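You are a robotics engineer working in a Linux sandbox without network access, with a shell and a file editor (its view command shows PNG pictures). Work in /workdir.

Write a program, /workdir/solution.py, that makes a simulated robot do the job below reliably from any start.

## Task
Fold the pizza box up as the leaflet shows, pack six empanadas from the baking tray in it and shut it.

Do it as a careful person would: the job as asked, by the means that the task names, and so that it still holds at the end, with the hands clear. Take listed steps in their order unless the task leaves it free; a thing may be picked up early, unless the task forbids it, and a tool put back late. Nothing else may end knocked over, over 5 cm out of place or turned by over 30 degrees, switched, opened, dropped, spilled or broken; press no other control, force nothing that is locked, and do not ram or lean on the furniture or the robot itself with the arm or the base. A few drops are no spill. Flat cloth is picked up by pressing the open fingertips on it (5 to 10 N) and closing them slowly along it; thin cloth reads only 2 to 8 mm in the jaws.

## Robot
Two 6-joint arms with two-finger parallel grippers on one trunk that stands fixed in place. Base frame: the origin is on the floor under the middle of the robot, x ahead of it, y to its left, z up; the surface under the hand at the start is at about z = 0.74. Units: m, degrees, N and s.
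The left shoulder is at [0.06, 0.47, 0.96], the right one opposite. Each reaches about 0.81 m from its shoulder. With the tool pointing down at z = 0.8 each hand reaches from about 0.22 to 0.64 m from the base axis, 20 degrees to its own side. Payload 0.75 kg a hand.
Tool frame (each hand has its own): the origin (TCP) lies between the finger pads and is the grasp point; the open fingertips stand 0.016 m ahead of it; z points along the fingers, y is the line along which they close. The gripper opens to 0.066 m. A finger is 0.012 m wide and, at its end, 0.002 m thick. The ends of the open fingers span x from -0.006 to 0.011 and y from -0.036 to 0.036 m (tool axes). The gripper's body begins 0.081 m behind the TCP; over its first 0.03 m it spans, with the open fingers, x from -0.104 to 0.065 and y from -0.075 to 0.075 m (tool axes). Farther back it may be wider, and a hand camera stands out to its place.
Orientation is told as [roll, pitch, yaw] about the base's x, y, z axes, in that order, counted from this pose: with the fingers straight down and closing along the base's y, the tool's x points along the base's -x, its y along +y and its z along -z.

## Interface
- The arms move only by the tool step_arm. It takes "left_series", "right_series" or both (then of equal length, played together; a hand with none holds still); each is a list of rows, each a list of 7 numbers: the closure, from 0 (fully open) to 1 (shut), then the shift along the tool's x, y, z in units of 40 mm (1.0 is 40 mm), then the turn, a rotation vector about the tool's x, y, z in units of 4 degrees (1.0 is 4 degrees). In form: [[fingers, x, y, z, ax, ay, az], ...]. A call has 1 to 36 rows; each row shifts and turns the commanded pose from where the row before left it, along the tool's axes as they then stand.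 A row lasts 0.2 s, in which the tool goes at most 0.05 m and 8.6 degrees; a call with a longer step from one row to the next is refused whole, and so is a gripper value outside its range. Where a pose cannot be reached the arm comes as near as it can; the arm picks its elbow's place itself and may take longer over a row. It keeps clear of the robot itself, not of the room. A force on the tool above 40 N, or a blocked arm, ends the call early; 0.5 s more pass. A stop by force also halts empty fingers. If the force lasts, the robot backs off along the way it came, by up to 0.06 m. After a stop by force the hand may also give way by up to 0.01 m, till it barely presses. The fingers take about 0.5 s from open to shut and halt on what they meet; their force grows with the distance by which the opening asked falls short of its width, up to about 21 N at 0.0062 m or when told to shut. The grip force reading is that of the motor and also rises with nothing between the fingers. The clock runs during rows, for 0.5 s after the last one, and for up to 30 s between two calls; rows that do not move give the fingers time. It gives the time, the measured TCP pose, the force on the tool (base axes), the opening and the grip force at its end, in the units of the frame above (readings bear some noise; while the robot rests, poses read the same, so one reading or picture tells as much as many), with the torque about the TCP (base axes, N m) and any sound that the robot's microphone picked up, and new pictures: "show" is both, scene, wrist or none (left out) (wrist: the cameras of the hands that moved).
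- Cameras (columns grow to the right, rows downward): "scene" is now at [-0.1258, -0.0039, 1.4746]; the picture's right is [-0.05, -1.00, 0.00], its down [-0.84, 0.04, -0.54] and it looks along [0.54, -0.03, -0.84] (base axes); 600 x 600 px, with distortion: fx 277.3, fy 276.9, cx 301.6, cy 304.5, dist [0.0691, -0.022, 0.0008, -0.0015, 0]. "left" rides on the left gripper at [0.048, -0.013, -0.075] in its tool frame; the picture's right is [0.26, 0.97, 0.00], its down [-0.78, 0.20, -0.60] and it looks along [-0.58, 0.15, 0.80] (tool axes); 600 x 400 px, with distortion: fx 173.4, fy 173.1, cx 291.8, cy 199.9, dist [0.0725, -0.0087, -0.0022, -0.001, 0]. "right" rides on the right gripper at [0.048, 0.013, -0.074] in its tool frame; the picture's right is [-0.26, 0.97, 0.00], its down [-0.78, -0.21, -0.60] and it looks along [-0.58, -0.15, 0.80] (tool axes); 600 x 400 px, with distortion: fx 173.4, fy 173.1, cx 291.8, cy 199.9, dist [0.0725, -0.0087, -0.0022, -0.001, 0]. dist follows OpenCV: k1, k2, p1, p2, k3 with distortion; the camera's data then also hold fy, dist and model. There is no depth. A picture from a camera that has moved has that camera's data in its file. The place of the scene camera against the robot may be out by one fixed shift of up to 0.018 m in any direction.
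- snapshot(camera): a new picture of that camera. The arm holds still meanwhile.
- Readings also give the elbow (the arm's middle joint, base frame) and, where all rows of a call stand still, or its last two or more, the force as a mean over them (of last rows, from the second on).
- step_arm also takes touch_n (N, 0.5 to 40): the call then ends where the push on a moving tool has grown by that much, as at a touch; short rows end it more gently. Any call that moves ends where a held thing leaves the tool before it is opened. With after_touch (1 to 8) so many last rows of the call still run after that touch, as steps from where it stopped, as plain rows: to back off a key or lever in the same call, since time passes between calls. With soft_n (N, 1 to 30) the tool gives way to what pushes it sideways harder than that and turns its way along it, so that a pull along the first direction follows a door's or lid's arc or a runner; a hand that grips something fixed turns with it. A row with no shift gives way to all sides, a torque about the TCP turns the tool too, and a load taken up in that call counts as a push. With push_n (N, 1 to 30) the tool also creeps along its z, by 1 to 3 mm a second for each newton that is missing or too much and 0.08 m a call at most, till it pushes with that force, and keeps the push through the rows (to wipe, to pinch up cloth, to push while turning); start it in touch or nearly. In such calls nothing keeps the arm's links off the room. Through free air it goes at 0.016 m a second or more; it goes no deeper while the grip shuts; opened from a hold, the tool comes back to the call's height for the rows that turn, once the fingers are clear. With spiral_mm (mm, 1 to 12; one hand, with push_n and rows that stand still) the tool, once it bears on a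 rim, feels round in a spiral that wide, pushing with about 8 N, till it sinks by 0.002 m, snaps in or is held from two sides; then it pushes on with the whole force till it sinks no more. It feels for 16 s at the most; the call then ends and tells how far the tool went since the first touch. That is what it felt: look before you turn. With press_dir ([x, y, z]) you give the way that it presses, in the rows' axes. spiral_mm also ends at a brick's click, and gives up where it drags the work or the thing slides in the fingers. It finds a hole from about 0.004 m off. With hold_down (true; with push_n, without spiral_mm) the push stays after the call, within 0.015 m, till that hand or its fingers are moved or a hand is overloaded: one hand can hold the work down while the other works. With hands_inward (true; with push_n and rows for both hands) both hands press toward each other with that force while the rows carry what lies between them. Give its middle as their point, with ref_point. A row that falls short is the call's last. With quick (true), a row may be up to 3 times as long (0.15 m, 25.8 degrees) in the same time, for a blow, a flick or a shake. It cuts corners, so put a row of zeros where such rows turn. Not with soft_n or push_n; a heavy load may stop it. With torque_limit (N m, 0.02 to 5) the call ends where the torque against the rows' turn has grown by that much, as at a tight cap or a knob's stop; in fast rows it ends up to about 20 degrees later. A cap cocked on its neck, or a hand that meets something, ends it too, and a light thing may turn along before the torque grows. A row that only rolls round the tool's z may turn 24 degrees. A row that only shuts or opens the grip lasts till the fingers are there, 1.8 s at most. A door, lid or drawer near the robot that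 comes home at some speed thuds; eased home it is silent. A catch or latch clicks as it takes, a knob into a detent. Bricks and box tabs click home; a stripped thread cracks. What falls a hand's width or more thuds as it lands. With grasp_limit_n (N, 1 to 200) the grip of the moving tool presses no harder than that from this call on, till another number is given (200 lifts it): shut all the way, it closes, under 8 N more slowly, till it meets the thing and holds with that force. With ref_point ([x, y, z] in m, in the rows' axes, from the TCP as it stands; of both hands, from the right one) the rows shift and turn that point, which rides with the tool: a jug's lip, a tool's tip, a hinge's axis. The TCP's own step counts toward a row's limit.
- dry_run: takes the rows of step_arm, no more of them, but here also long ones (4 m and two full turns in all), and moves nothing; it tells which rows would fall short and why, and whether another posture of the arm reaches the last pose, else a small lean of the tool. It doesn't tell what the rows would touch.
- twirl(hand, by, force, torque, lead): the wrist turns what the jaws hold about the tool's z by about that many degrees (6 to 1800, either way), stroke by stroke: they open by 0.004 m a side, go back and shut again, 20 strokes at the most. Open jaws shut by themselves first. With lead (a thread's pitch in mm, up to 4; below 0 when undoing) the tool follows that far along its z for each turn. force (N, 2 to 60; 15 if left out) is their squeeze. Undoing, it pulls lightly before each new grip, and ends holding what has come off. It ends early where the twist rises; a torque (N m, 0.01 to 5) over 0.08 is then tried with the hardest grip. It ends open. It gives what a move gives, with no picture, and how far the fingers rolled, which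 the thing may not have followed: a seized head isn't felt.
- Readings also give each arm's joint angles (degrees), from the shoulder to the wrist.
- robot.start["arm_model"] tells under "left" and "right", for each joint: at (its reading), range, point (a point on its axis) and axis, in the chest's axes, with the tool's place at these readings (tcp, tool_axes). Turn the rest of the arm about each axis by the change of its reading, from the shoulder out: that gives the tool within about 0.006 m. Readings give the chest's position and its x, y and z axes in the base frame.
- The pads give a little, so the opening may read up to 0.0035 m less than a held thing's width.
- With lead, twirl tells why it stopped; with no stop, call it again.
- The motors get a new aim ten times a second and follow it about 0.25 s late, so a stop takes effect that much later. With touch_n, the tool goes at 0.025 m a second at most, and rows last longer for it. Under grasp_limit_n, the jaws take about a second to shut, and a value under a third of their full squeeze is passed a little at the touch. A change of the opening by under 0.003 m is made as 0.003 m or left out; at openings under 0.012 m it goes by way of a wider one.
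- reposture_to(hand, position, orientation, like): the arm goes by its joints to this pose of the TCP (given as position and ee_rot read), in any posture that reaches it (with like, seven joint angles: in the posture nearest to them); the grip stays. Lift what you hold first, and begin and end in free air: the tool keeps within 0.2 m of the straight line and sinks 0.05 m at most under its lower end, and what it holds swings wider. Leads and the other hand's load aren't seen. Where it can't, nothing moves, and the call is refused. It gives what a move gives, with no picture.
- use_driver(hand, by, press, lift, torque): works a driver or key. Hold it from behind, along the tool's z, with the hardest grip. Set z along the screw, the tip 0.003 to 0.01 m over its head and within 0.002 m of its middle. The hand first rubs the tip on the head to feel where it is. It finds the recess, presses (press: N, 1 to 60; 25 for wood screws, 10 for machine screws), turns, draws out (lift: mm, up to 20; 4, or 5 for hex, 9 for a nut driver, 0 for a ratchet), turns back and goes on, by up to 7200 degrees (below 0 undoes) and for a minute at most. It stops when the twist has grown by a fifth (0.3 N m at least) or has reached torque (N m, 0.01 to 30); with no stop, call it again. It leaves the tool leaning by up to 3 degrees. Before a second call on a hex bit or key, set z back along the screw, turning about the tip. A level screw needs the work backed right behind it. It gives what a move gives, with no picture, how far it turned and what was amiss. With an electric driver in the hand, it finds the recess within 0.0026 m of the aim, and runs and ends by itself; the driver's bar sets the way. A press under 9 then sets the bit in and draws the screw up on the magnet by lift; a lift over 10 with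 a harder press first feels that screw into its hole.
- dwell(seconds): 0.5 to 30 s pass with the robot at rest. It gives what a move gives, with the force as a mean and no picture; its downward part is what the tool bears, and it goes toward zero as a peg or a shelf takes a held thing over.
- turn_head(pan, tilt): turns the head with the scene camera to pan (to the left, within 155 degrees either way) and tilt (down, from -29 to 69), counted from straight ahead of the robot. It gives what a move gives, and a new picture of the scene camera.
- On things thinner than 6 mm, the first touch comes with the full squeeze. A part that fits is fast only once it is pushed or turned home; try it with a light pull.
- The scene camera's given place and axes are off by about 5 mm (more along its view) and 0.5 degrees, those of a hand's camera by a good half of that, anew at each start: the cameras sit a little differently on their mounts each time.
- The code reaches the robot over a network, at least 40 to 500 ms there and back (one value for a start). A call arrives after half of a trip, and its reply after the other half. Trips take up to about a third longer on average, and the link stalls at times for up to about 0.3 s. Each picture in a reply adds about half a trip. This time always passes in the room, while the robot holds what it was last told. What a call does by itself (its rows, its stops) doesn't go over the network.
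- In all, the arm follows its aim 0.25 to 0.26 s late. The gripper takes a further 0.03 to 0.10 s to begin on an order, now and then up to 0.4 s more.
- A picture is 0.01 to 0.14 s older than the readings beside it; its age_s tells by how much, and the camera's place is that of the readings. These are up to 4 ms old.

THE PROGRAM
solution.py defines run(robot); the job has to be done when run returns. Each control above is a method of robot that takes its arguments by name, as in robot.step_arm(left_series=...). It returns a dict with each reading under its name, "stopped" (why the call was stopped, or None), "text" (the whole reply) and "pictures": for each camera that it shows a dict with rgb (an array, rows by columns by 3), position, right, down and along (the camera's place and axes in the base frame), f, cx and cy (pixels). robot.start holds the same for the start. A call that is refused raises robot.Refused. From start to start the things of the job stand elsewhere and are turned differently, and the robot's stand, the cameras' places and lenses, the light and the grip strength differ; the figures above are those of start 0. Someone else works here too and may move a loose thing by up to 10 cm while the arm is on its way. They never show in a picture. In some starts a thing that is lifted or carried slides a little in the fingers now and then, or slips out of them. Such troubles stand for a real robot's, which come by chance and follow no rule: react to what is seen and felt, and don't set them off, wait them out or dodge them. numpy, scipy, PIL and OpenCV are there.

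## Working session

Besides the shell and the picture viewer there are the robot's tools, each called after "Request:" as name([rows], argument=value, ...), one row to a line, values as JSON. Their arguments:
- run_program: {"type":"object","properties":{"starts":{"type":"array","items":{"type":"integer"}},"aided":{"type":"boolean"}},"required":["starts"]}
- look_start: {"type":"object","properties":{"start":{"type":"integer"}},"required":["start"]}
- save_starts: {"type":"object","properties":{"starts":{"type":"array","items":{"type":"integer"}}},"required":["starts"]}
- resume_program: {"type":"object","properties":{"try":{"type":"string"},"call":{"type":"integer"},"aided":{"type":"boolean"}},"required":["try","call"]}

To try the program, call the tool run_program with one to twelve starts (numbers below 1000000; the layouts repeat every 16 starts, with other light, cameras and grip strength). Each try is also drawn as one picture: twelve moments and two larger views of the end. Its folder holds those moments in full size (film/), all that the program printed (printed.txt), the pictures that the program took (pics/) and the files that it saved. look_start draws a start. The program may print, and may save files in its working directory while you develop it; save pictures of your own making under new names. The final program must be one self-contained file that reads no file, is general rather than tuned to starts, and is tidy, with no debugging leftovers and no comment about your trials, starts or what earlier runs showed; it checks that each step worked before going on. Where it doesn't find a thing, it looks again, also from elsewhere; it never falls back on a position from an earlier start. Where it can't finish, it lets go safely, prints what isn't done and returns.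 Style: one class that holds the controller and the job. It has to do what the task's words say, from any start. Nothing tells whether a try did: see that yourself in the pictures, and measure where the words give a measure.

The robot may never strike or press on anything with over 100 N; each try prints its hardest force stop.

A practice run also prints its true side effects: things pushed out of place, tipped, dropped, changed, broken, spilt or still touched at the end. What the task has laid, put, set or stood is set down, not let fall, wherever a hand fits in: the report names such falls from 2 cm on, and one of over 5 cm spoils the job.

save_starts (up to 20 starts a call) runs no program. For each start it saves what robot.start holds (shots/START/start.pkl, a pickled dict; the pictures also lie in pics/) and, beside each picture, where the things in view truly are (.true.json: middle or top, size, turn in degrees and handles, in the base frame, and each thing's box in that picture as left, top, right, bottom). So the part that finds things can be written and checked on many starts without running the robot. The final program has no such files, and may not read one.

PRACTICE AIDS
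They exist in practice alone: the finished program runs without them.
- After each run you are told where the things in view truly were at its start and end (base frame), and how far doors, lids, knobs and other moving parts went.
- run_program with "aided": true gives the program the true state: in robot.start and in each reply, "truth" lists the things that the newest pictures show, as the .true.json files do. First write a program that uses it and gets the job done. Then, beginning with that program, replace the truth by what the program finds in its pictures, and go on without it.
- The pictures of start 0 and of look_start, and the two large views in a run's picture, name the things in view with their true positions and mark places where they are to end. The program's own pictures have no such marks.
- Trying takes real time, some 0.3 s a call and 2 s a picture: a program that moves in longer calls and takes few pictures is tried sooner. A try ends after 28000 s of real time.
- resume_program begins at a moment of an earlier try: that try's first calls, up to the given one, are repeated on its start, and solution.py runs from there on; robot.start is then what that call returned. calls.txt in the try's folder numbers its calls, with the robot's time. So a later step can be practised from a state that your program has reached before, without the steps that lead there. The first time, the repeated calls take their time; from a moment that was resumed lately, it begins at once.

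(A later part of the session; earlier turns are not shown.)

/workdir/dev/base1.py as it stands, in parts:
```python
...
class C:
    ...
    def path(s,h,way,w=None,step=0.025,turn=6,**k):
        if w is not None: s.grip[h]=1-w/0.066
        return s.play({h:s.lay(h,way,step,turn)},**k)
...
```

View /tmp/a.png

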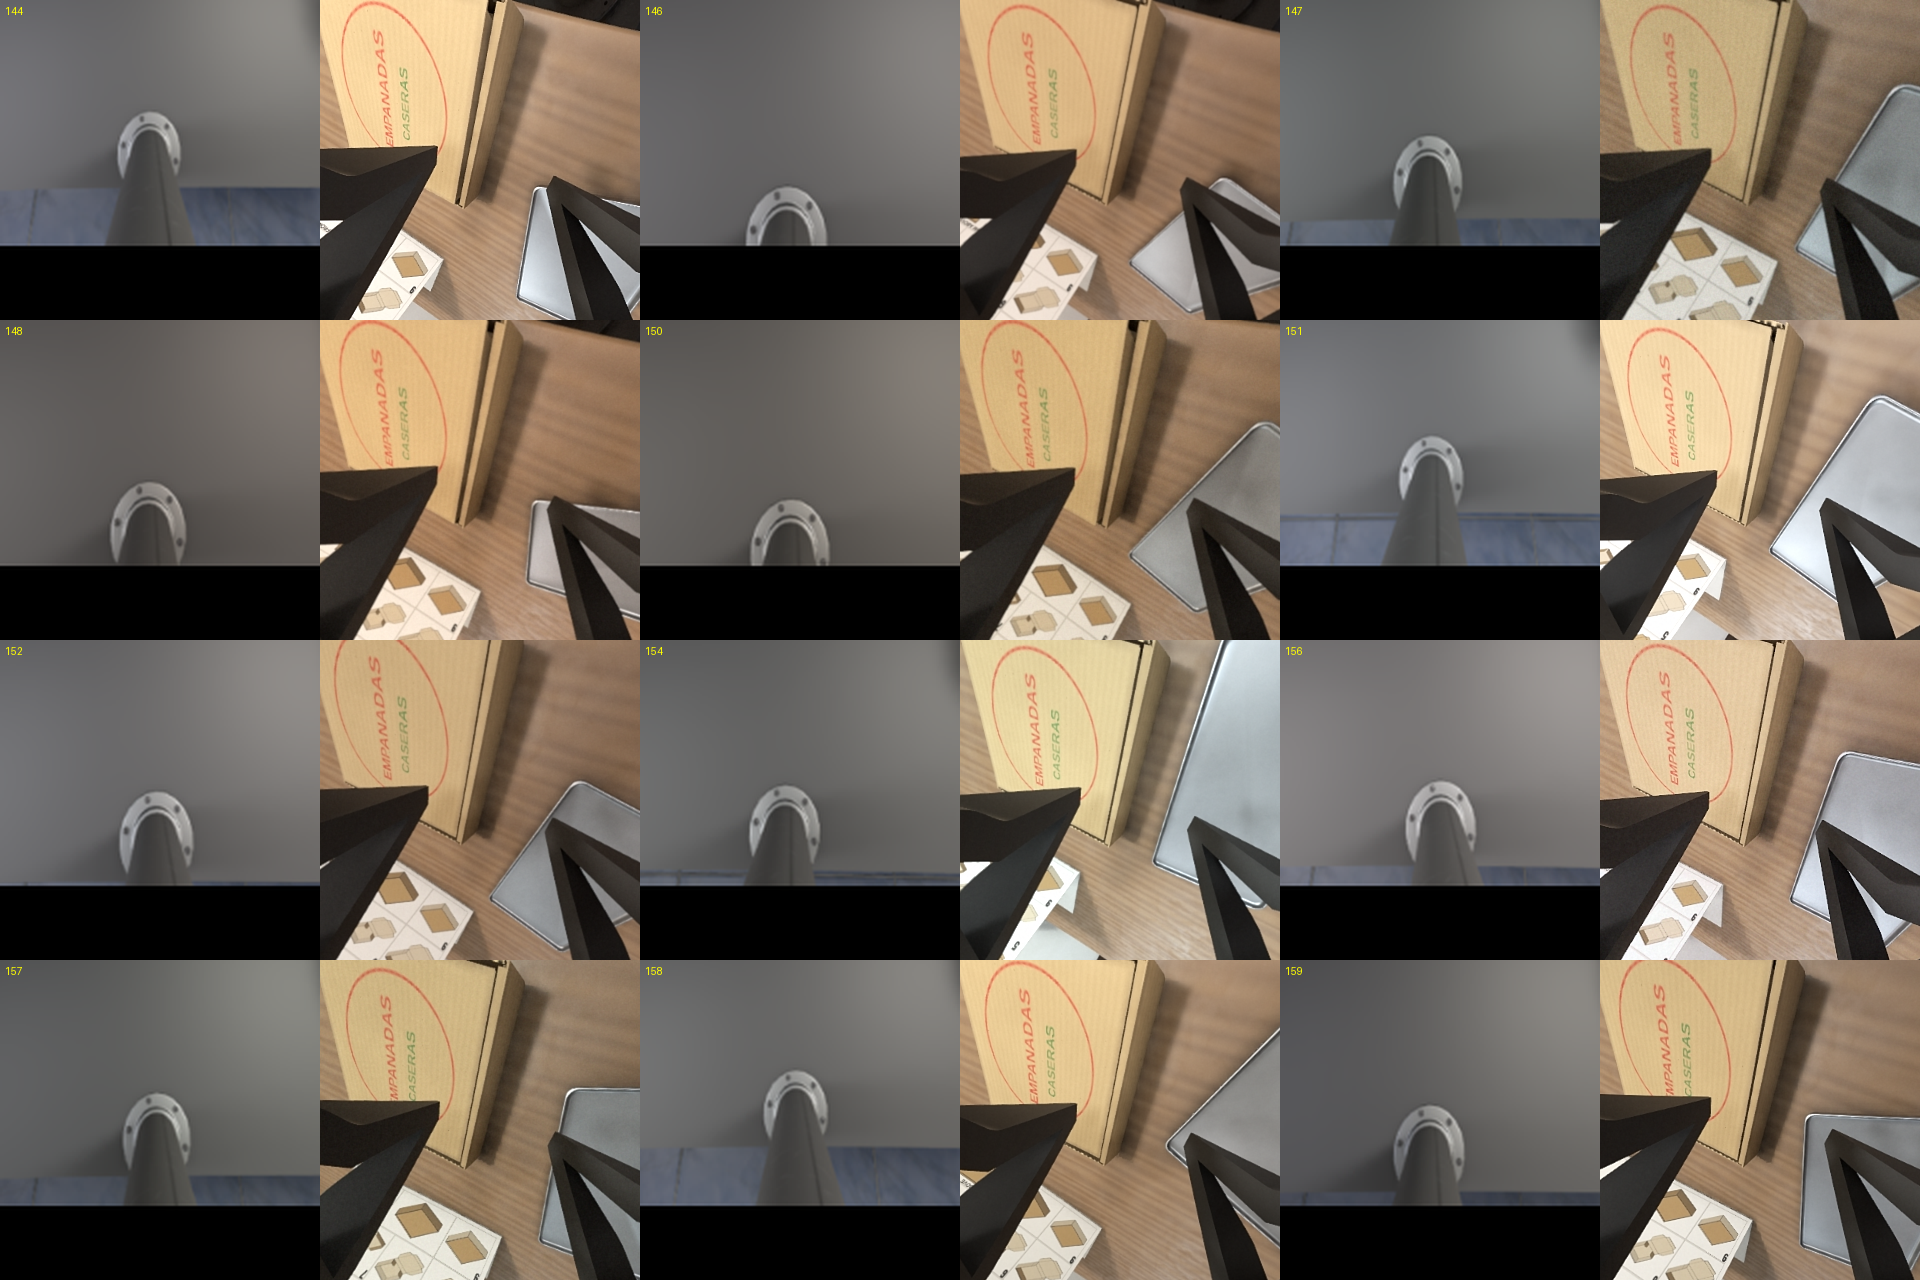

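```bash
cd /workdir; python3 - <<'E'
from PIL import Image, ImageDraw
import glob,os,json,re
W=Image.new('RGB',(1560,520))
for i,d in enumerate(sorted(glob.glob('runs/092_start*'))):
    end=sorted(glob.glob(d+'/film/*'))[-1]
    im=Image.open(end).convert('RGB')
    if i==0: print(im.size)
    im=im.crop((235,250,375,390)).resize((260,260),Image.LANCZOS)
    ImageDraw.Draw(im).text((5,5),d[-3:],fill=(255,255,0))
    W.paste(im,((i%6)*260,(i//6)*260))
W.save('/tmp/a.png')
E
cat src/e_fold.py
```

```text
(640, 400)

    # ---- creasing with one hand: one finger pins the card inside the crease, the other turns the panel up
    def hinge(self, name, along):
        """For a crease on the table: a place on it, the way out, the panel's width, the inner finger, the lean."""
        B, i = self.box()[1], NAMES.index(name)
        out = np.cross(Z, AXIS[i])
        across = B @ (Y if abs(out[1]) > 0.5 else -X)
        K, n = self.spot(*(abs(out) * CREASE[i] + abs(AXIS[i]) * along)), B @ out
        length = (PANELS['inner' if name == 'top' else name][1] @ out).max() - CREASE[i] @ out
        return K, n, length, -np.sign(n @ across), lambda a: rot(np.cross(n, Z), a) @ tool(-Z, across)

    def bear(self, h, P, R, t, force, aside=0, **options):
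        """A move that keeps the tool point t pressed on P with about that force."""
        self.press(h, at(P, R, t), load=(Z * force + aside, t), **options)
        P[2] = self.point(h, t)[2]

    def press(self, h, pose, **options):
        """A move that goes on when card slides out of the fingers."""
        for _ in range(3):
            if self.go(h, pose, **options) or 'left the tool' not in self.why:
                break

    def away(self, h, side, lean):
        """Lets the panel go, and stands the hand up before it leaves: a leaning fingertip can catch in the card."""
        t, wide, R = tip(side, self.width(h)), tip(side, WIDE), self.aim[h][1]
        P = self.point(h, t)
        self.press(h, at(P, R, t), load=(Z * 7, t), rows=2)
        half = lean(0.45 * np.degrees(np.arccos(min(1, -R[2, 2]))))
        self.press(h, at(P, half, wide), load=(Z * 6, wide), jaws=[WIDE], step=0.004, turn=3, rows=3)
        self.press(h, at(P, lean(-1), wide), load=(Z * 8, wide), turn=4)
        self.pinched = P, lean(-1), wide
        self.go(h, at(P + Z * 0.07, lean(0), wide))

    def free(self, h):
        """Rocks the fingertip where it last stood, in case the blank still clings to it."""
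        P, R, t = self.pinched
        self.go(h, at(P + Z * 0.06, R, t), at(P, R, t), step=0.012)
        for a in (15, -15, 0):
            self.press(h, at(P, rot(R[:, 1], a) @ R, t), load=(Z * 10, t), turn=4)
        self.rise(h, 0.83)

    def lift(self, h, name, along):
        """Starts a crease: the outer pad takes the cut edge up by friction."""
        K, n, length, side, lean = self.hinge(name, along)
        inner, outer, E = tip(side, WIDE), tip(-side, WIDE), K + n * (length + 0.004)
        level, force = -2.3, 25.5 + 2.5 * (n[0] + n[1])
        self.go(h, at(E + Z * 0.01, lean(-7), outer), jaws=WIDE)
        self.settle(h, tries=2)
        self.go(h, at(E - Z * 0.001, lean(-7), outer), load=(Z * 3, outer), step=0.004)
        E = np.r_[E[:2], self.point(h, outer)[2]] - n * 0.007
        self.go(h, at(E, lean(-7), outer), load=(Z * 2, outer), step=0.003)
        P = E - n * WIDE + Z * CARD
        self.go(h, at(P, lean(level - 0.3), inner), load=(Z * 10, inner * [1, 0.3, 1]), turn=1.5)
        P = self.point(h, inner)
        self.bear(h, P, lean(level), inner, force, rows=2)
        for _ in range(3):
            w = self.width(h) - 0.002
            self.bear(h, P, lean(level), tip(side, w), force, n * 6, jaws=w - 0.004, rows=2)
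            if self.width(h) > w - 0.002:
                break
        d, reached = max(self.width(h) - length, 0.004), 0
        self.note('d%.0f' % (d * 1000))
        for a, squeeze in ((2, 6), (5, 7), (9, 8), (13, 8), (18, 8), (24, 8), (31, 7), (38, 6)):
            w = d * np.cos(np.radians(a)) + np.sqrt(length ** 2 - (d * np.sin(np.radians(a))) ** 2)
            P -= n * 0.001
            self.bear(h, P, lean(level + a), tip(side, w), force, n * 7, jaws=w - squeeze / 1000, turn=2, rows=2)
            self.trail(h, a, w, P, n, side)
            if self.width(h) < w - squeeze / 1000 + 0.001:
                break
            reached, force = a, min(38, force + np.clip(34.5 - np.linalg.norm(self.force(h)), -2, 2))
        self.probe(h, name)
        self.away(h, side, lean)
        return reached * 1.25

    def bend(self, h, name, along, top):
        """Takes a started crease further, the hand leaning over with the panel's edge."""
        K, n, length, side, lean = self.hinge(name, along)
        start = self.angle(name)
        force, aside = np.interp(start, [10, 40], [24, 20]), np.interp(start, [10, 40], [3, 1])
        first = min(0, start / 7.5 - 2.7)
        reach = rim(length, 0, min(start, 25) if name == 'flap' else start, 0)[0]
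        d = min(length * 0.92, WIDE - 0.004 - reach)
        w = min(WIDE, d + reach + 0.007)
        P = self.pin(h, K - n * d, lean(first), tip(side, w), length * np.sin(np.radians(start)), force)
        d = (K - P) @ n
        up = rim(length, d, start, first)[1]
        for a in (first, 6, 15, 25, 35, 45)[:5 + (start > 16)]:
            angles = np.arange(a - 5, a + 90, 0.25)
            angle = min(top, angles[np.argmin([abs(rim(length, d, b, a)[1] - up) for b in angles])])
            w = span(length, d, angle, a)
            squeeze = np.interp(angle - a, [10, 20, 35, 60], [0.008, 0.0065, 0.004, 0.002])
            self.bear(h, P, lean(a), tip(side, w), force, n * aside, jaws=[w - squeeze], turn=2.5, rows=3)
        while 90 < angle < top and rim(length, d, min(top, angle + 12), 45)[0] > 0.002:
            angle = min(top, angle + 12)
            w = span(length, d, angle, 45)
            t = tip(side, w)
            self.press(h, at(P, lean(45), t), load=(Z * force, t), jaws=[max(0, w - 0.003)], rows=3)
        # Near the end a side wall's ears bear on the blank and lever the hand up.
        raised = lambda: self.point(h, tip(side, self.width(h)))[2] - P[2]
        while angle > 155 and raised() > 0.0015 and force < 32 and np.linalg.norm(self.force(h)) < 33:
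            self.note('r%.1f/F%.0f' % (raised() * 1000, np.linalg.norm(self.force(h))))
            force += 4
            self.press(h, at(P, lean(45), tip(side, w)), load=(Z * force, tip(side, w)), jaws=[w - 0.005], rows=3)
        self.note('r%.1f' % (raised() * 1000))
        angle -= max(0, raised()) * 1600 * (angle > 155)
        self.trail(h, angle, w, P, n, side)
        self.probe(h, name)
        self.away(h, side, lean)
        return angle

    def flatten(self, h, name, along, top):
        """Lays a standing panel over inward, so that it springs back to upright."""
        K, n, length, side, lean = self.hinge(name, along)
        start = self.angle(name)
        d = min(length + 0.003, WIDE - 0.004 - rim(length, 0, start, 0)[0])
        P = self.pin(h, K - n * d, lean(0), tip(side, WIDE), length, 22)
        d = (K - P) @ n
        for angle in np.r_[start + 3, np.arange(100, top - 5, 15), top]:
            u, v = rim(min(length - 0.012, d - 0.008), d, angle, 0)
            v = max(v + 0.001, 0.001)
            a = min(38, np.degrees(np.arctan2(v, u))) if angle > 90 else 20
            w = max(np.hypot(u, v), span(length, d, angle, a)) if angle < 90 + a else np.hypot(u, v)
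            self.bear(h, P, lean(a), tip(side, w), 22, jaws=[min(WIDE, w - 0.001)],
                      turn=3, rows=2)
            self.trail(h, angle, w, P, n, side)
        self.probe(h, name)
        self.away(h, side, lean)
        return top

    def pin(self, h, P, R, t, clear, force):
        """Sets the inner fingertip down on the card at P and presses; gives where it has come to stand."""
        self.go(h, at(P + Z * max(0.012, clear + 0.008), R, t), jaws=2 * abs(t[1]))
        self.settle(h, tries=2)
        self.go(h, at(P + Z * 0.008, R, t), at(P + Z * 0.002, R, t), load=(Z * 5, t), step=0.006)
        P = self.point(h, t)
        self.bear(h, P, R, t, force, rows=2)
        return P

    def drag(self, home, where, force):
        """Slides the box under the fingertips till its point `where` is at home; to turn it takes both hands."""
        start, helper = self.spot(*where, 0), (0, 0.15 if self.angle('front') < 5 else 0.05, 35)
        shift, turn = np.r_[home + where - start[:2], 0], -self.x[2]

        def carried(pose, part=1):
            T = spin(2, turn * part)
            return start + shift * part + T @ (pose[0] - start), T @ pose[1]

        def fits(h, pose):
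            return all(p[0] > 0.29 and reachable(h, (p + (p - shoulder(h)) * [0.03, 0.03, 0], R))
                       for p, R in (pose, carried(pose)))
        if abs(turn) < 0.06 or not fits('left', self.pinning('left', *helper, 0)):
            turn = 0
        places = [(0, -0.25), (-0.04, -0.25), (-0.04, -0.32), (0.05, -0.2), (0, -0.05), (0.04, -0.05), (0.04, 0.03)]
        poses = [at(self.spot(*place, 0), self.box()[1] @ R) for place in places[:4 if turn else 7]
                 for R in (DOWN, tool(-Z, -X))]
        poses, (p0, R0) = [pose for pose in poses if fits('right', pose)], self.aim['right']
        if not poses:
            raise GiveUp('the box is out of reach')
        p, R = min(poses, key=lambda pose: np.linalg.norm(pose[0] - p0) - np.trace(pose[1].T @ R0))
        self.over('right', (p + Z * 0.015, R), jaws=0.06)
        self.settle('right', 0.003, 1)
        self.go('right', (p + Z * 0.002, R), load=(Z * 6, tip()), step=0.005)
        self.go('right', at(self.point('right', tip()), R), load=(Z * force, tip()), rows=2)
        if turn:
            self.pin_box('left', *helper)
        begin = {h: at(self.point(h, tip()), self.aim[h][1]) for h in ('right', 'left')[:1 + bool(turn)]}
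        moves = {h: carried(pose)[0] - pose[0] for h, pose in begin.items()}
        parts = np.linspace(0, 1, int(max(map(np.linalg.norm, moves.values())) / 0.008) + 3)[1:]
        self.play({h: self.lay(h, [carried(pose, part) for part in parts],
                               load=(Z * force + moves[h] * 5 / (np.linalg.norm(moves[h]) + 0.002), tip()))
                   for h, pose in begin.items()})
        for h in begin:
            self.settle(h, 0.004, 2)
            self.show('dragged', h)
        self.x[:2], self.x[2] = carried(self.box())[0][:2], self.x[2] + turn
        self.rise('right', 0.83)
        if turn:
            self.park('left')

    def astray(self, home, where, slack=0):
        off = self.spot(*where, 0)[:2] - where - home
        return abs(self.x[2]) > 0.085 or (abs(off - slack / 2) > np.abs(slack) / 2 + np.array([0.012, 0.015])).any()

    def bring(self, x, y):
        home, where = np.array([x, y]), np.zeros(2)
        for force in (13, 13, 16, 19, 22, 22, 22):
            if not self.astray(home, where):
                return
            self.park('left')
            self.drag(home, where, force)
            self.look('right')
        raise GiveUp('the box does not slide into place')

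    def crease(self, name, along, want, home):
        """Folds a panel up until it stays at about that angle by itself."""
        parts, (c, B) = ('top', 'inner') if name == 'top' else (name,), self.box()
        where, home = ((self.hinge(name, along)[0] - c) @ B)[:2], np.array(home)

        def above():
            K, n, length, _, lean = self.hinge(name, along)
            return at(K + n * (length * np.cos(self.x[ANGLE[name]]) - 0.04) + Z * 0.08, lean(0))
        h, guesses, top, folds, drags = 'right', (), 12 + want / 0.61, 0, 0
        for _ in range(40):
            self.over(h, nearest(h, above()), jaws=WIDE)
            if not self.look(h, guesses=guesses):
                if guesses:
                    self.free(h)
                self.hover(h, above, guesses)
            start, guesses = sum(map(self.angle, parts)), ()
            if start > want - (3 if want < 70 else 4 * folds - 3):
                return
            if self.astray(home, where, -0.05 * self.hinge(name, along)[1][:2]):
                self.drag(home, where, np.clip(10 + 3 * drags, 13, 22))
                drags += 1
                continue
            drags = 0
            if start < 8:
                most = self.lift(h, name, along)
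            elif start < 72 or name[0] != 'wing':
                most = self.bend(h, name, along, 160 if name[0] == 'side' else min(top, 149))
                folds += (name[0] == 'side') * np.interp(most, [138, 140, 155, 157], [0, 0.3, 0.3, 1])
            else:
                most, top, folds = self.flatten(h, name, along, min(top + 13, 172)), top + 4, folds + 1
            if name[0] == 'side' and most > 150:
                ears = [ANGLE[ear, name[1]] for ear in ('front ear', 'back ear')]
                self.x[ears] = np.radians(min(3 * (148 - most), -10))
            angle = max(start, 0.6 * (most - 12 * len(parts)))
            for part in parts:
                guesses = self.expect(part, *np.array([angle, 0, min(105, angle + 15)]) / len(parts))
            guesses = [dict.fromkeys(parts, *guess.values()) for guess in guesses]
        raise GiveUp(f'a crease does not fold: {name}')
```

View /tmp/a.png

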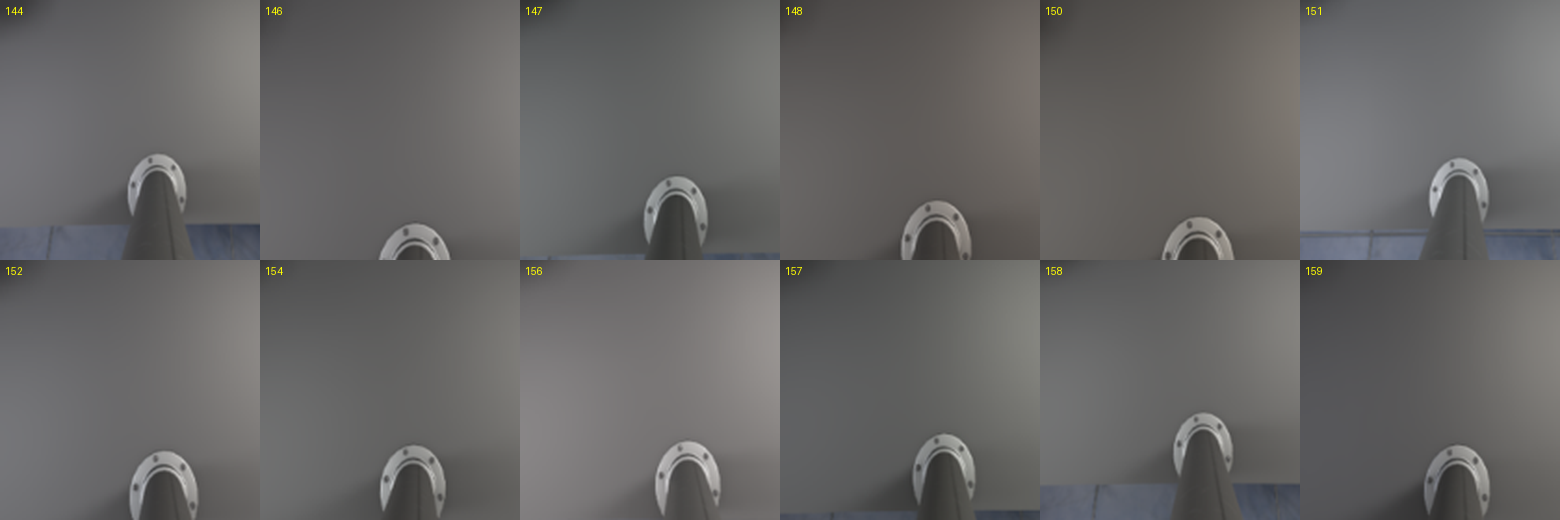

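```bash
cd /workdir; python3 - <<'E'
from PIL import Image, ImageDraw
import glob,os,json,re
W=Image.new('RGB',(1560,520))
for i,d in enumerate(sorted(glob.glob('runs/092_start*'))):
    fs=sorted(glob.glob(d+'/pics/*_scene.png'),key=lambda f:int(os.path.basename(f).split('_')[0]))
    im=Image.open(fs[-1]).convert('RGB')
    im=im.crop((240,250,380,390)).resize((260,260),Image.LANCZOS)
    ImageDraw.Draw(im).text((5,5),d[-3:],fill=(255,255,0))
    W.paste(im,((i%6)*260,(i//6)*260))
W.save('/tmp/a.png')
E
cat src/f_walls.py src/g_lid.py
```

```text
    # ---- the walls: one hand holds the box, the other folds
    def pinning(self, h, x, y, lean, z):
        return at(self.spot(x, y, z), rot(X, SIDE[h] * lean) @ self.box()[1] @ DOWN)

    def hold(self, h, x, y, lean):
        self.hover(h, lambda: self.pinning(h, x, y, lean, 0.08))
        self.pin_box(h, x, y, lean)

    def pin_box(self, h, x, y, lean):
        """Presses the box on the table with the shut fingers, leaning away from the other hand."""
        self.over(h, self.pinning(h, x, y, lean, 0.02), jaws=0)
        self.settle(h, tries=1)
        self.go(h, self.pinning(h, x, y, lean, 0.003), load=(Z * 4, tip()), step=0.006)
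        P = self.point(h, tip())
        P[2] -= 2 * np.clip(P[2] - self.spot(x, y, 0.005)[2], 0, 0.007)
        self.go(h, at(P, self.aim[h][1]), load=(Z * 15, tip()), rows=3)
        self.show('hold', h)

    def clamp(self, h, s):
        """Takes a side wall between the fingers and presses the box down."""
        pose = lambda z: at(self.spot(s * 0.1085, -0.085, z), tool(-Z, -self.box()[1] @ X))
        for _ in range(3):
            self.hover(h, lambda: pose(0.08))
            self.go(h, pose(0.063), jaws=0.044)
            self.settle(h, tries=1)
            self.go(h, pose(0.018))
            self.settle(h, tries=1)
            self.grip(h, 0)
            self.go(h, self.aim[h], load=(Z * 8, tip()), rows=2)
            self.show('clamp', h)
            if 0.0004 < self.width(h) < 0.008:
                self.x[ANGLE['side', s]] = np.radians(89)
                return
            self.release(h)
        raise GiveUp('a side wall cannot be gripped')

    def release(self, h):
        self.go(h, self.aim[h], rows=2)
        self.grip(h, 0.03)
        self.rise(h)

    def sweep(self, h, name, want):
        """Turns an ear inward with the shut fingers until it stays at about that angle."""
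        s, end, t = name[1], 1 if name[0] == 'front ear' else -1, np.array([0.0025, 0, -0.004])

        def pose(angle, z=0.049):
            arm = lambda a: rot(Z, a) @ [0.011, 0.036, 0] + [0.1065, 0.1085, 0]
            far = max((self.spot(*arm(a) * [s, end, 0]) for a in (-66, -30, 30, 90, 160)),
                      key=lambda p: np.linalg.norm(p - shoulder(h)))
            return at(self.spot(*arm(angle) * [s, end, 0] + Z * z), leaning(h, far, 8), t)
        guesses, top, held = self.expect(name, self.angle(name), -45, 100), 12 + want / 0.59, self.spot(0, 0, 0)
        for _ in range(4):
            self.hover(h, lambda: pose(40, 0.12), guesses)
            start = self.angle(name)
            if np.linalg.norm(self.spot(0, 0, 0) - held) > 0.02:
                raise GiveUp('the box slides from under the hand')
            if start > want - 5:
                return
            first = -66 if start < 45 else min(start, 60) - 40
            self.go(h, pose(first, 0.09), jaws=0)
            self.go(h, pose(first))
            self.settle(h, tries=1)
            self.go(h, *[pose(a) for a in np.r_[np.arange(first + 12, top, 12), top]])
            self.settle(h, tries=1)
            self.probe(h, name)
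            self.go(h, *[pose(a) for a in np.arange(top - 20, 60, -20)], pose(60), pose(55, 0.09))
            guesses, top = self.expect(name, want, -45, 100), min(top + 7, 174)
        raise GiveUp(f'an ear does not stay in: {name}')

    def front(self, dy, z, angle=0, r=0):
        """A place dy inside the front crease and z above it, and from there r along a panel at that angle."""
        a = np.radians(angle)
        return self.spot(-0.02, 0.111 - dy + r * np.cos(a), CARD / 2 + z + r * np.sin(a))

    def scoop(self, h):
        """Slides a finger under the raised front edge and swings the whole front up."""
        _, n, _, side, lean = self.hinge('front', 0)
        outer, E = tip(-side, WIDE), self.front(-0.112, 0)
        self.over(h, at(E + Z * 0.012, lean(-40), outer), jaws=WIDE)
        self.settle(h, tries=2)
        self.go(h, at(E - Z * 0.001, lean(-40), outer), load=(Z * 2, outer), step=0.004)
        E[2] = self.point(h, outer)[2] + 0.002
        self.go(h, at(E, lean(-40), outer), rows=2)
        self.go(h, at(E - n * 0.02, lean(-40), outer), step=0.003)
        self.show('under', h, -side)
        for part in np.split(np.arange(4.0, 92, 5), 3):
            self.go(h, *[at(self.front(0, 0, a - 1.3, 0.086), lean(a / 6 - 40), outer) for a in part],
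                    load=(rot(np.cross(n, Z), part[-1] - 90) @ n * 2, outer), step=0.008)
        self.probe(h, 'front')
        p, R = self.aim[h]
        self.go(h, (p + n * 0.03, R), (p + n * 0.07 + Z * 0.02, R), (p + n * 0.07 + Z * 0.04, R))

    def stand(self, h, other):
        """Pushes the front wall upright and turns what rises above it inward; tells whether nothing stopped that."""
        _, n, _, side, lean = self.hinge('front', 0)
        inner, outer, fold = tip(side, WIDE), tip(-side, WIDE), self.angle('top') + self.angle('inner')
        if fold > 60:
            self.over(h, at(self.front(-0.055, 0.025), lean(-40), outer), 0.88, WIDE)
            self.settle(h, tries=1)
            return self.go(h, at(self.front(-0.003, 0.028), lean(-40), outer), step=0.005, load=(n * 3, outer))
        angles = np.linspace(min(60, self.angle('front')) - 12, 90, 6)
        widths, radii = np.interp(angles, [35, 75], [0.012, WIDE]), np.interp(angles, [60, 90], [0.088, 0.068])
        poses = [at(self.front(0, 0, a - 3, r), lean(-30), tip(side, w)) for a, r, w in zip(angles, radii, widths)]
        self.over(h, (poses[0][0] + n * 0.02, poses[0][1]), 0.88, widths[0])
        self.go(h, *poses, jaws=widths, step=0.01, load=(n * 3, inner))
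        self.settle(h, tries=2)
        self.show('stand', h, side)
        # Only a push close above the wall makes the wall top's crease give before the inner wall's does.
        felt = np.linalg.norm(self.force(other))
        spare = np.clip(31 - felt, -3, 9)
        for a, r, force in ((100, 0.017, 16), (115, 0.017, 21), (130, 0.019, 20), (145, 0.025, 14), (160, 0.036, 7)):
            push = rot(np.cross(n, Z), a - 90) @ n * force
            pose = at(self.front(0, 0.049, a, r) + unit(push) * 0.0035, lean(-32), inner)
            hold = Z * (15 + spare * force / 20) - n * max(0, push @ n - 15)
            if not self.play({h: self.lay(h, [pose], load=(push, inner), rows=4),
                              other: self.lay(other, [self.aim[other]], load=(hold, tip()), rows=4)}):
                return False
            self.probe(h, 'front', 'top', 'inner')
            self.note('o%.0f' % np.linalg.norm(self.force(other)))
            self.show('push', h, side)
            before, felt = felt, np.linalg.norm(self.force(other))
            spare -= np.clip(felt - 34, 0, 4)
            if before > 36 and felt < 15:
                return False
        return True

    def wrap(self, h, path):
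        """Leads the inner fingertip along a path (mm inward, mm up, lean, force), the outer one backing the front wall.

        Tells whether the card has let it get there."""
        _, n, _, side, lean = self.hinge('front', 0)
        for dy, z, a, force in path:
            w, P = (dy / 1000 + CARD / 2) / np.cos(np.radians(a)), self.front(dy / 1000, z / 1000)
            self.press(h, at(P, lean(a), tip(side, w)), jaws=[w - 0.001], rows=4, load=(Z * force + n, tip(side, w)))
            self.note('%d,%d:w%.0f/F%.0f/z%.0f' % (dy, z, (self.width(h) - w) * 1000, self.force(h)[2], (self.point(h, tip(side, self.width(h))) - P)[2] * 1000))
        self.probe(h, 'top', 'inner', ('side', 1), ('side', -1), ('front ear', 1), ('front ear', -1))
        return self.point(h, tip(side, self.width(h)))[2] < P[2] + 0.008

    def roll(self, h, other):
        """Turns the inner wall down behind the front wall and squeezes the two together; tells whether it has them."""
        n, s = self.hinge('front', 0)[1], min((1, -1), key=lambda s: self.angle(('side', s)))
        for attempt in range(3):
            if self.wrap(h, [(36, 61, -38, 7), (26, 57, -38, 10), (20, 53, -38, 13), (20, 51, -38, 15),
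                             (30, 49, -30, 11), (42, 46, -22, 7), (48, 41, -12, 6)]):
                break
            # The ear of a side wall that leans outward stands proud and props the inner wall.
            self.x[[ANGLE[k] for k in ('front', 'top', 'inner')]] = np.radians([91, 66, 14])
            (self.release if attempt else self.rise)(other)
            self.clamp(other, s * (-1) ** attempt)
            self.wrap(h, [(44, 50, -25, 4)])
        else:
            self.rise(h)
            self.release(other)
            return False
        self.wrap(h, [(46, 31, -5, 6), (42, 23, 0, 7), (36, 17, 0, 9), (31, 11, 0, 12), (29, 3, 0, 14)])
        p, R = self.aim[h]
        self.go(h, (p, R), rows=3, load=(Z * 2, tip()))
        for w in (0.024, 0.018, 0.012, 0.006, 0.002, 0.002):
            shift = n * (0.03 - np.clip(self.width(h), 0.009, w + 0.008)) / 2
            self.press(h, (p + shift, R), jaws=[w], rows=5, load=(Z, tip()))
        self.show('squeezed', h)
        doubled = 0.006 < self.width(h) < 0.012
        if doubled:
            p = at(np.r_[self.point(h, tip())[:2], self.front(0, 0.002)[2]], R)[0]
            for force in (22, 14):
                self.go(h, (p, R), load=(Z * force, tip()), rows=3)
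            self.show('down', h)
            for w in (0.005, 0.008, 0.011, 0.014, 0.018):
                self.press(h, (p, R), jaws=[w], load=(Z * 14, tip()), rows=5)
        self.grip(h, 0.03)
        self.rise(h)
        (self.release if attempt else self.rise)(other)
        return doubled

    def coax(self, h, x):
        """Strokes down the doubled wall with a light grip, so that tabs standing beside their slots drop in."""
        leans = [rot(self.box()[1] @ Y, a) @ self.hinge('front', 0)[4](0) for a in (0, -8, -16)]
        R = next((R for R in leans if reachable(h, at(self.spot(x + 0.008, 0.1, 0.068), R))), leans[-1])
        pose = lambda z: at(self.spot(x, 0.107, z), R)
        self.over(h, pose(0.068), jaws=0.04)
        self.settle(h, tries=2)
        self.go(h, pose(0.032))
        self.grip(h, 0, grasp_limit_n=7)
        self.show('light', h)
        self.probe(h, 'top', 'inner')
        self.press(h, pose(0.004), step=0.003, load=(Z * 10, tip()))
        self.show('stroked', h)
        self.probe(h, 'top', 'inner')
        for w in (0.008, 0.011, 0.014, 0.018):
            self.press(h, pose(0.004), jaws=[w], load=(Z * 8, tip()), rows=5)
        self.grip(h, 0.03, grasp_limit_n=200)
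        self.probe(h, 'top', 'inner')
        self.rise(h)

    def seat(self, h, x):
        """Presses on the front wall's top, so that the inner wall's tabs go home."""
        leans = [rot(X, SIDE[h] * a) @ tool(-Z, self.box()[1] @ X) for a in (0, 6, 12, 18)]
        R = next((R for R in leans if reachable(h, at(self.spot(x + 0.008, 0.1, 0.068), R))), leans[-1])
        pose = lambda z: at(self.spot(x, 0.1065, z), R)
        self.over(h, pose(0.068), jaws=0.05)
        self.settle(h, tries=2)
        self.go(h, pose(0.053), load=(Z * 5, tip()), step=0.005)
        P = self.point(h, tip())
        for force in (12, 20, 28):
            self.go(h, at(P - Z * 0.001, self.aim[h][1]), load=(Z * force, tip()), rows=3)
        self.show('seat', h)
        self.probe(h, 'top', 'inner')
        self.rise(h)

    # ---- the lid
    def on_lid(self, back, lid, r, up=0.0):
        """A place on the lid's middle line, r from its crease and up from it on the inside."""
        p = rot(-X, back) @ (rot(-X, lid) @ [0, -r, up] - Y * 0.0505)
        return self.spot(*p + [0, -0.112, CARD / 2])

    def hoist(self, h):
        """Takes the lid by its flap and raises it, so that the back wall is creased and the lid stays off the table."""
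        n = self.hinge('flap', 0)[1]

        def pose(angle, lid, off=0.0):
            R = rot(np.cross(self.box()[1] @ -Y, Z), angle + max(62, self.angle('flap')) - 90)
            return at(self.on_lid(angle - lid, lid, 0.2095) + R @ Z * (0.018 + off),
                      R @ rot(n, np.interp(angle, [45, 75], [0, 18])) @ self.hinge('flap', 0)[4](0))
        now = lambda off=0.0: pose(self.angle('back') + self.angle('lid'), self.angle('lid'), off)
        self.hover(h, lambda: now(0.07))
        self.go(h, now(0.04), jaws=0.04)
        self.settle(h, tries=2)
        self.go(h, now())
        self.settle(h, tries=1)
        self.grip(h, 0)
        self.show('flap', h)
        if self.width(h) > 0.0004:
            # A pull along the lid keeps its crease from giving in place of the back wall's.
            start, lid = self.angle('back') + self.angle('lid'), self.angle('lid')
            for part in np.split(np.linspace(start + 5, 80, 18), 3):
                pull = rot(np.cross(n, Z), part[-1]) @ -n * np.interp(part[-1], [25, 55], [1, 4])
                path = [pose(a, np.interp(a - start, [0, 30], [lid, 13])) for a in part]
                self.go(h, *path, step=0.012, load=(pull, tip()))
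                self.probe(h, 'back', 'lid', 'flap')
                self.show('hoist', h)
            self.go(h, *[pose(a, 0) for a in np.arange(70, 23, -4)], step=0.012)
            self.x[[ANGLE['back'], ANGLE['lid']]] = np.radians([26, 0])
        self.grip(h, 0.04)
        self.go(h, now(0.07))

    def swing(self, h, stop):
        """Carries the lid over on the back of one hand's shut fingers, while the other keeps the box from sliding."""
        brace = lambda y, z: at(self.spot(0, y, z), tool(-Z - self.box()[1] @ Y, self.box()[1] @ Y))
        self.hover(stop, lambda: brace(0.126, 0.11), z=0.88)
        self.go(stop, brace(0.126, 0.03), jaws=0, grasp_limit_n=200)
        self.settle(stop, tries=1)
        self.go(stop, brace(0.116, 0.03))
        R, back, lid = self.hinge('flap', 0)[4](-45), self.angle('back'), self.angle('lid')
        if back + lid > 70:
            # Once both creases are soft, only a push low on the lid stands the back wall up.
            start = self.on_lid(back, lid, 0.015) - self.box()[1] @ Y * 0.08
            path = [(a, lid, 0.015) for a in np.linspace(back - 10, 90, 8)]
            path += [(90, lid + (60 - lid) * f, 0.015 + 0.085 * f) for f in np.linspace(0.1, 1, 8)]
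        else:
            start = self.on_lid(0, 0, 0.26, 0.03)
            angles = np.r_[np.linspace(back + lid - 3, 125, 29), np.linspace(129, 150, 7)]
            lids = np.maximum(np.clip(0.2 * angles, lid, max(lid, 12)), angles - 90)
            path = zip(angles - lids, lids, np.interp(angles, [110, 140], [0.188, 0.1]))
        self.over(h, at(start, R), 0.95, 0)
        path = [at(self.on_lid(*place, -0.003), R) for place in path]
        self.go(h, path[0])
        self.go(h, *path[1:], step=0.012)
        self.show('swung', h)
        self.probe(stop, 'back', 'lid', 'flap', ('wing', 1), ('wing', -1))
        (p, R), n = self.aim[stop], self.box()[1] @ Y
        self.go(stop, (p + n * 0.04 + Z * 0.01, R), (p + n * 0.08 + Z * 0.12, R))

    def pinch(self, h, lid, ahead, under, load):
        """Holds the lid down with one fingertip and sets the other so many mm ahead of its end and under its plane."""
        _, _, _, side, lean = self.hinge('front', 0)
        top = self.on_lid(90, lid, 0.185, -0.002)
        gap = self.on_lid(90, lid, 0.2095 + ahead / 1000, under / 1000) - top
        w = np.linalg.norm(gap)
        self.press(h, at(top, lean(np.degrees(np.arcsin(gap[2] / w))), tip(side, w)), jaws=[min(w, WIDE)],
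                   step=0.004, rows=3, load=(load, tip(-side, w)))
        self.note('%d:z%.0f' % (lid, (self.point(h, tip(side, self.width(h))) - top)[2] * 1000))
        self.probe(h, 'back', 'lid', 'flap')

    def tuck(self, h, other):
        """Lowers the lid and bends its flap in behind the front wall, while the other hand backs the box."""
        _, n, _, side, lean = self.hinge('front', 0)
        inner, start = tip(side, WIDE), min(52, self.angle('back') + self.angle('lid') - 94)
        pose = lambda lid, a, up=0.0: at(self.on_lid(90, lid, 0.185, -0.002) + Z * up, lean(a), inner)
        p, R = pose(start, -8, 0.03)
        self.go(h, (p + n * 0.08 + Z * 0.01, R), (p, R), jaws=WIDE)
        self.settle(h, tries=1)
        self.go(h, *[pose(lid, -5) for lid in np.linspace(start + 3, 64, 3)], step=0.008)
        (p, R), Q, T = self.aim[other], self.spot(0, -0.126, 0.02), tool(-Z * 0.866 + n * 0.5, np.cross(n, Z))
        self.go(other, (p - R[:, 2] * 0.04, R), at(Q - n * 0.03 + Z * 0.1, T), at(Q - n * 0.02, T),
                at(Q + n * 0.004, T), jaws=0.05)
        # The fingertip slides up the flap toward its crease, which keeps the lid against the other finger.
        for lid, ahead, under, force in ((64, 31, 31, 0), (65, 19, 32, 1), (68, 6, 28, 3), (72, -3, 26, 3),
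                                         (76, -5, 25, 3), (80, -4, 25, 3), (82, -2, 21, 3), (84, 0, 17, 3),
                                         (86, 14, 11.5, 0), (87, 37.5, 9, 0)):
            self.pinch(h, lid, ahead, under, n * force + Z * 2.5 * (lid > 79))
        self.go(h, pose(89, -12), jaws=[WIDE], step=0.004, load=(Z * 6, inner))
        self.probe(h, 'back', 'lid', 'flap')
        p, R = self.aim[other]
        self.go(other, (p - n * 0.03, R), (p - n * 0.14 + Z * 0.02, R))
        self.park(other)
        p, R = self.aim[h]
        self.go(h, (p + Z * 0.02, R), step=0.004)
        self.go(h, (p + Z * 0.07 + n * 0.03, R), (p + Z * 0.14 + n * 0.08, R))
```

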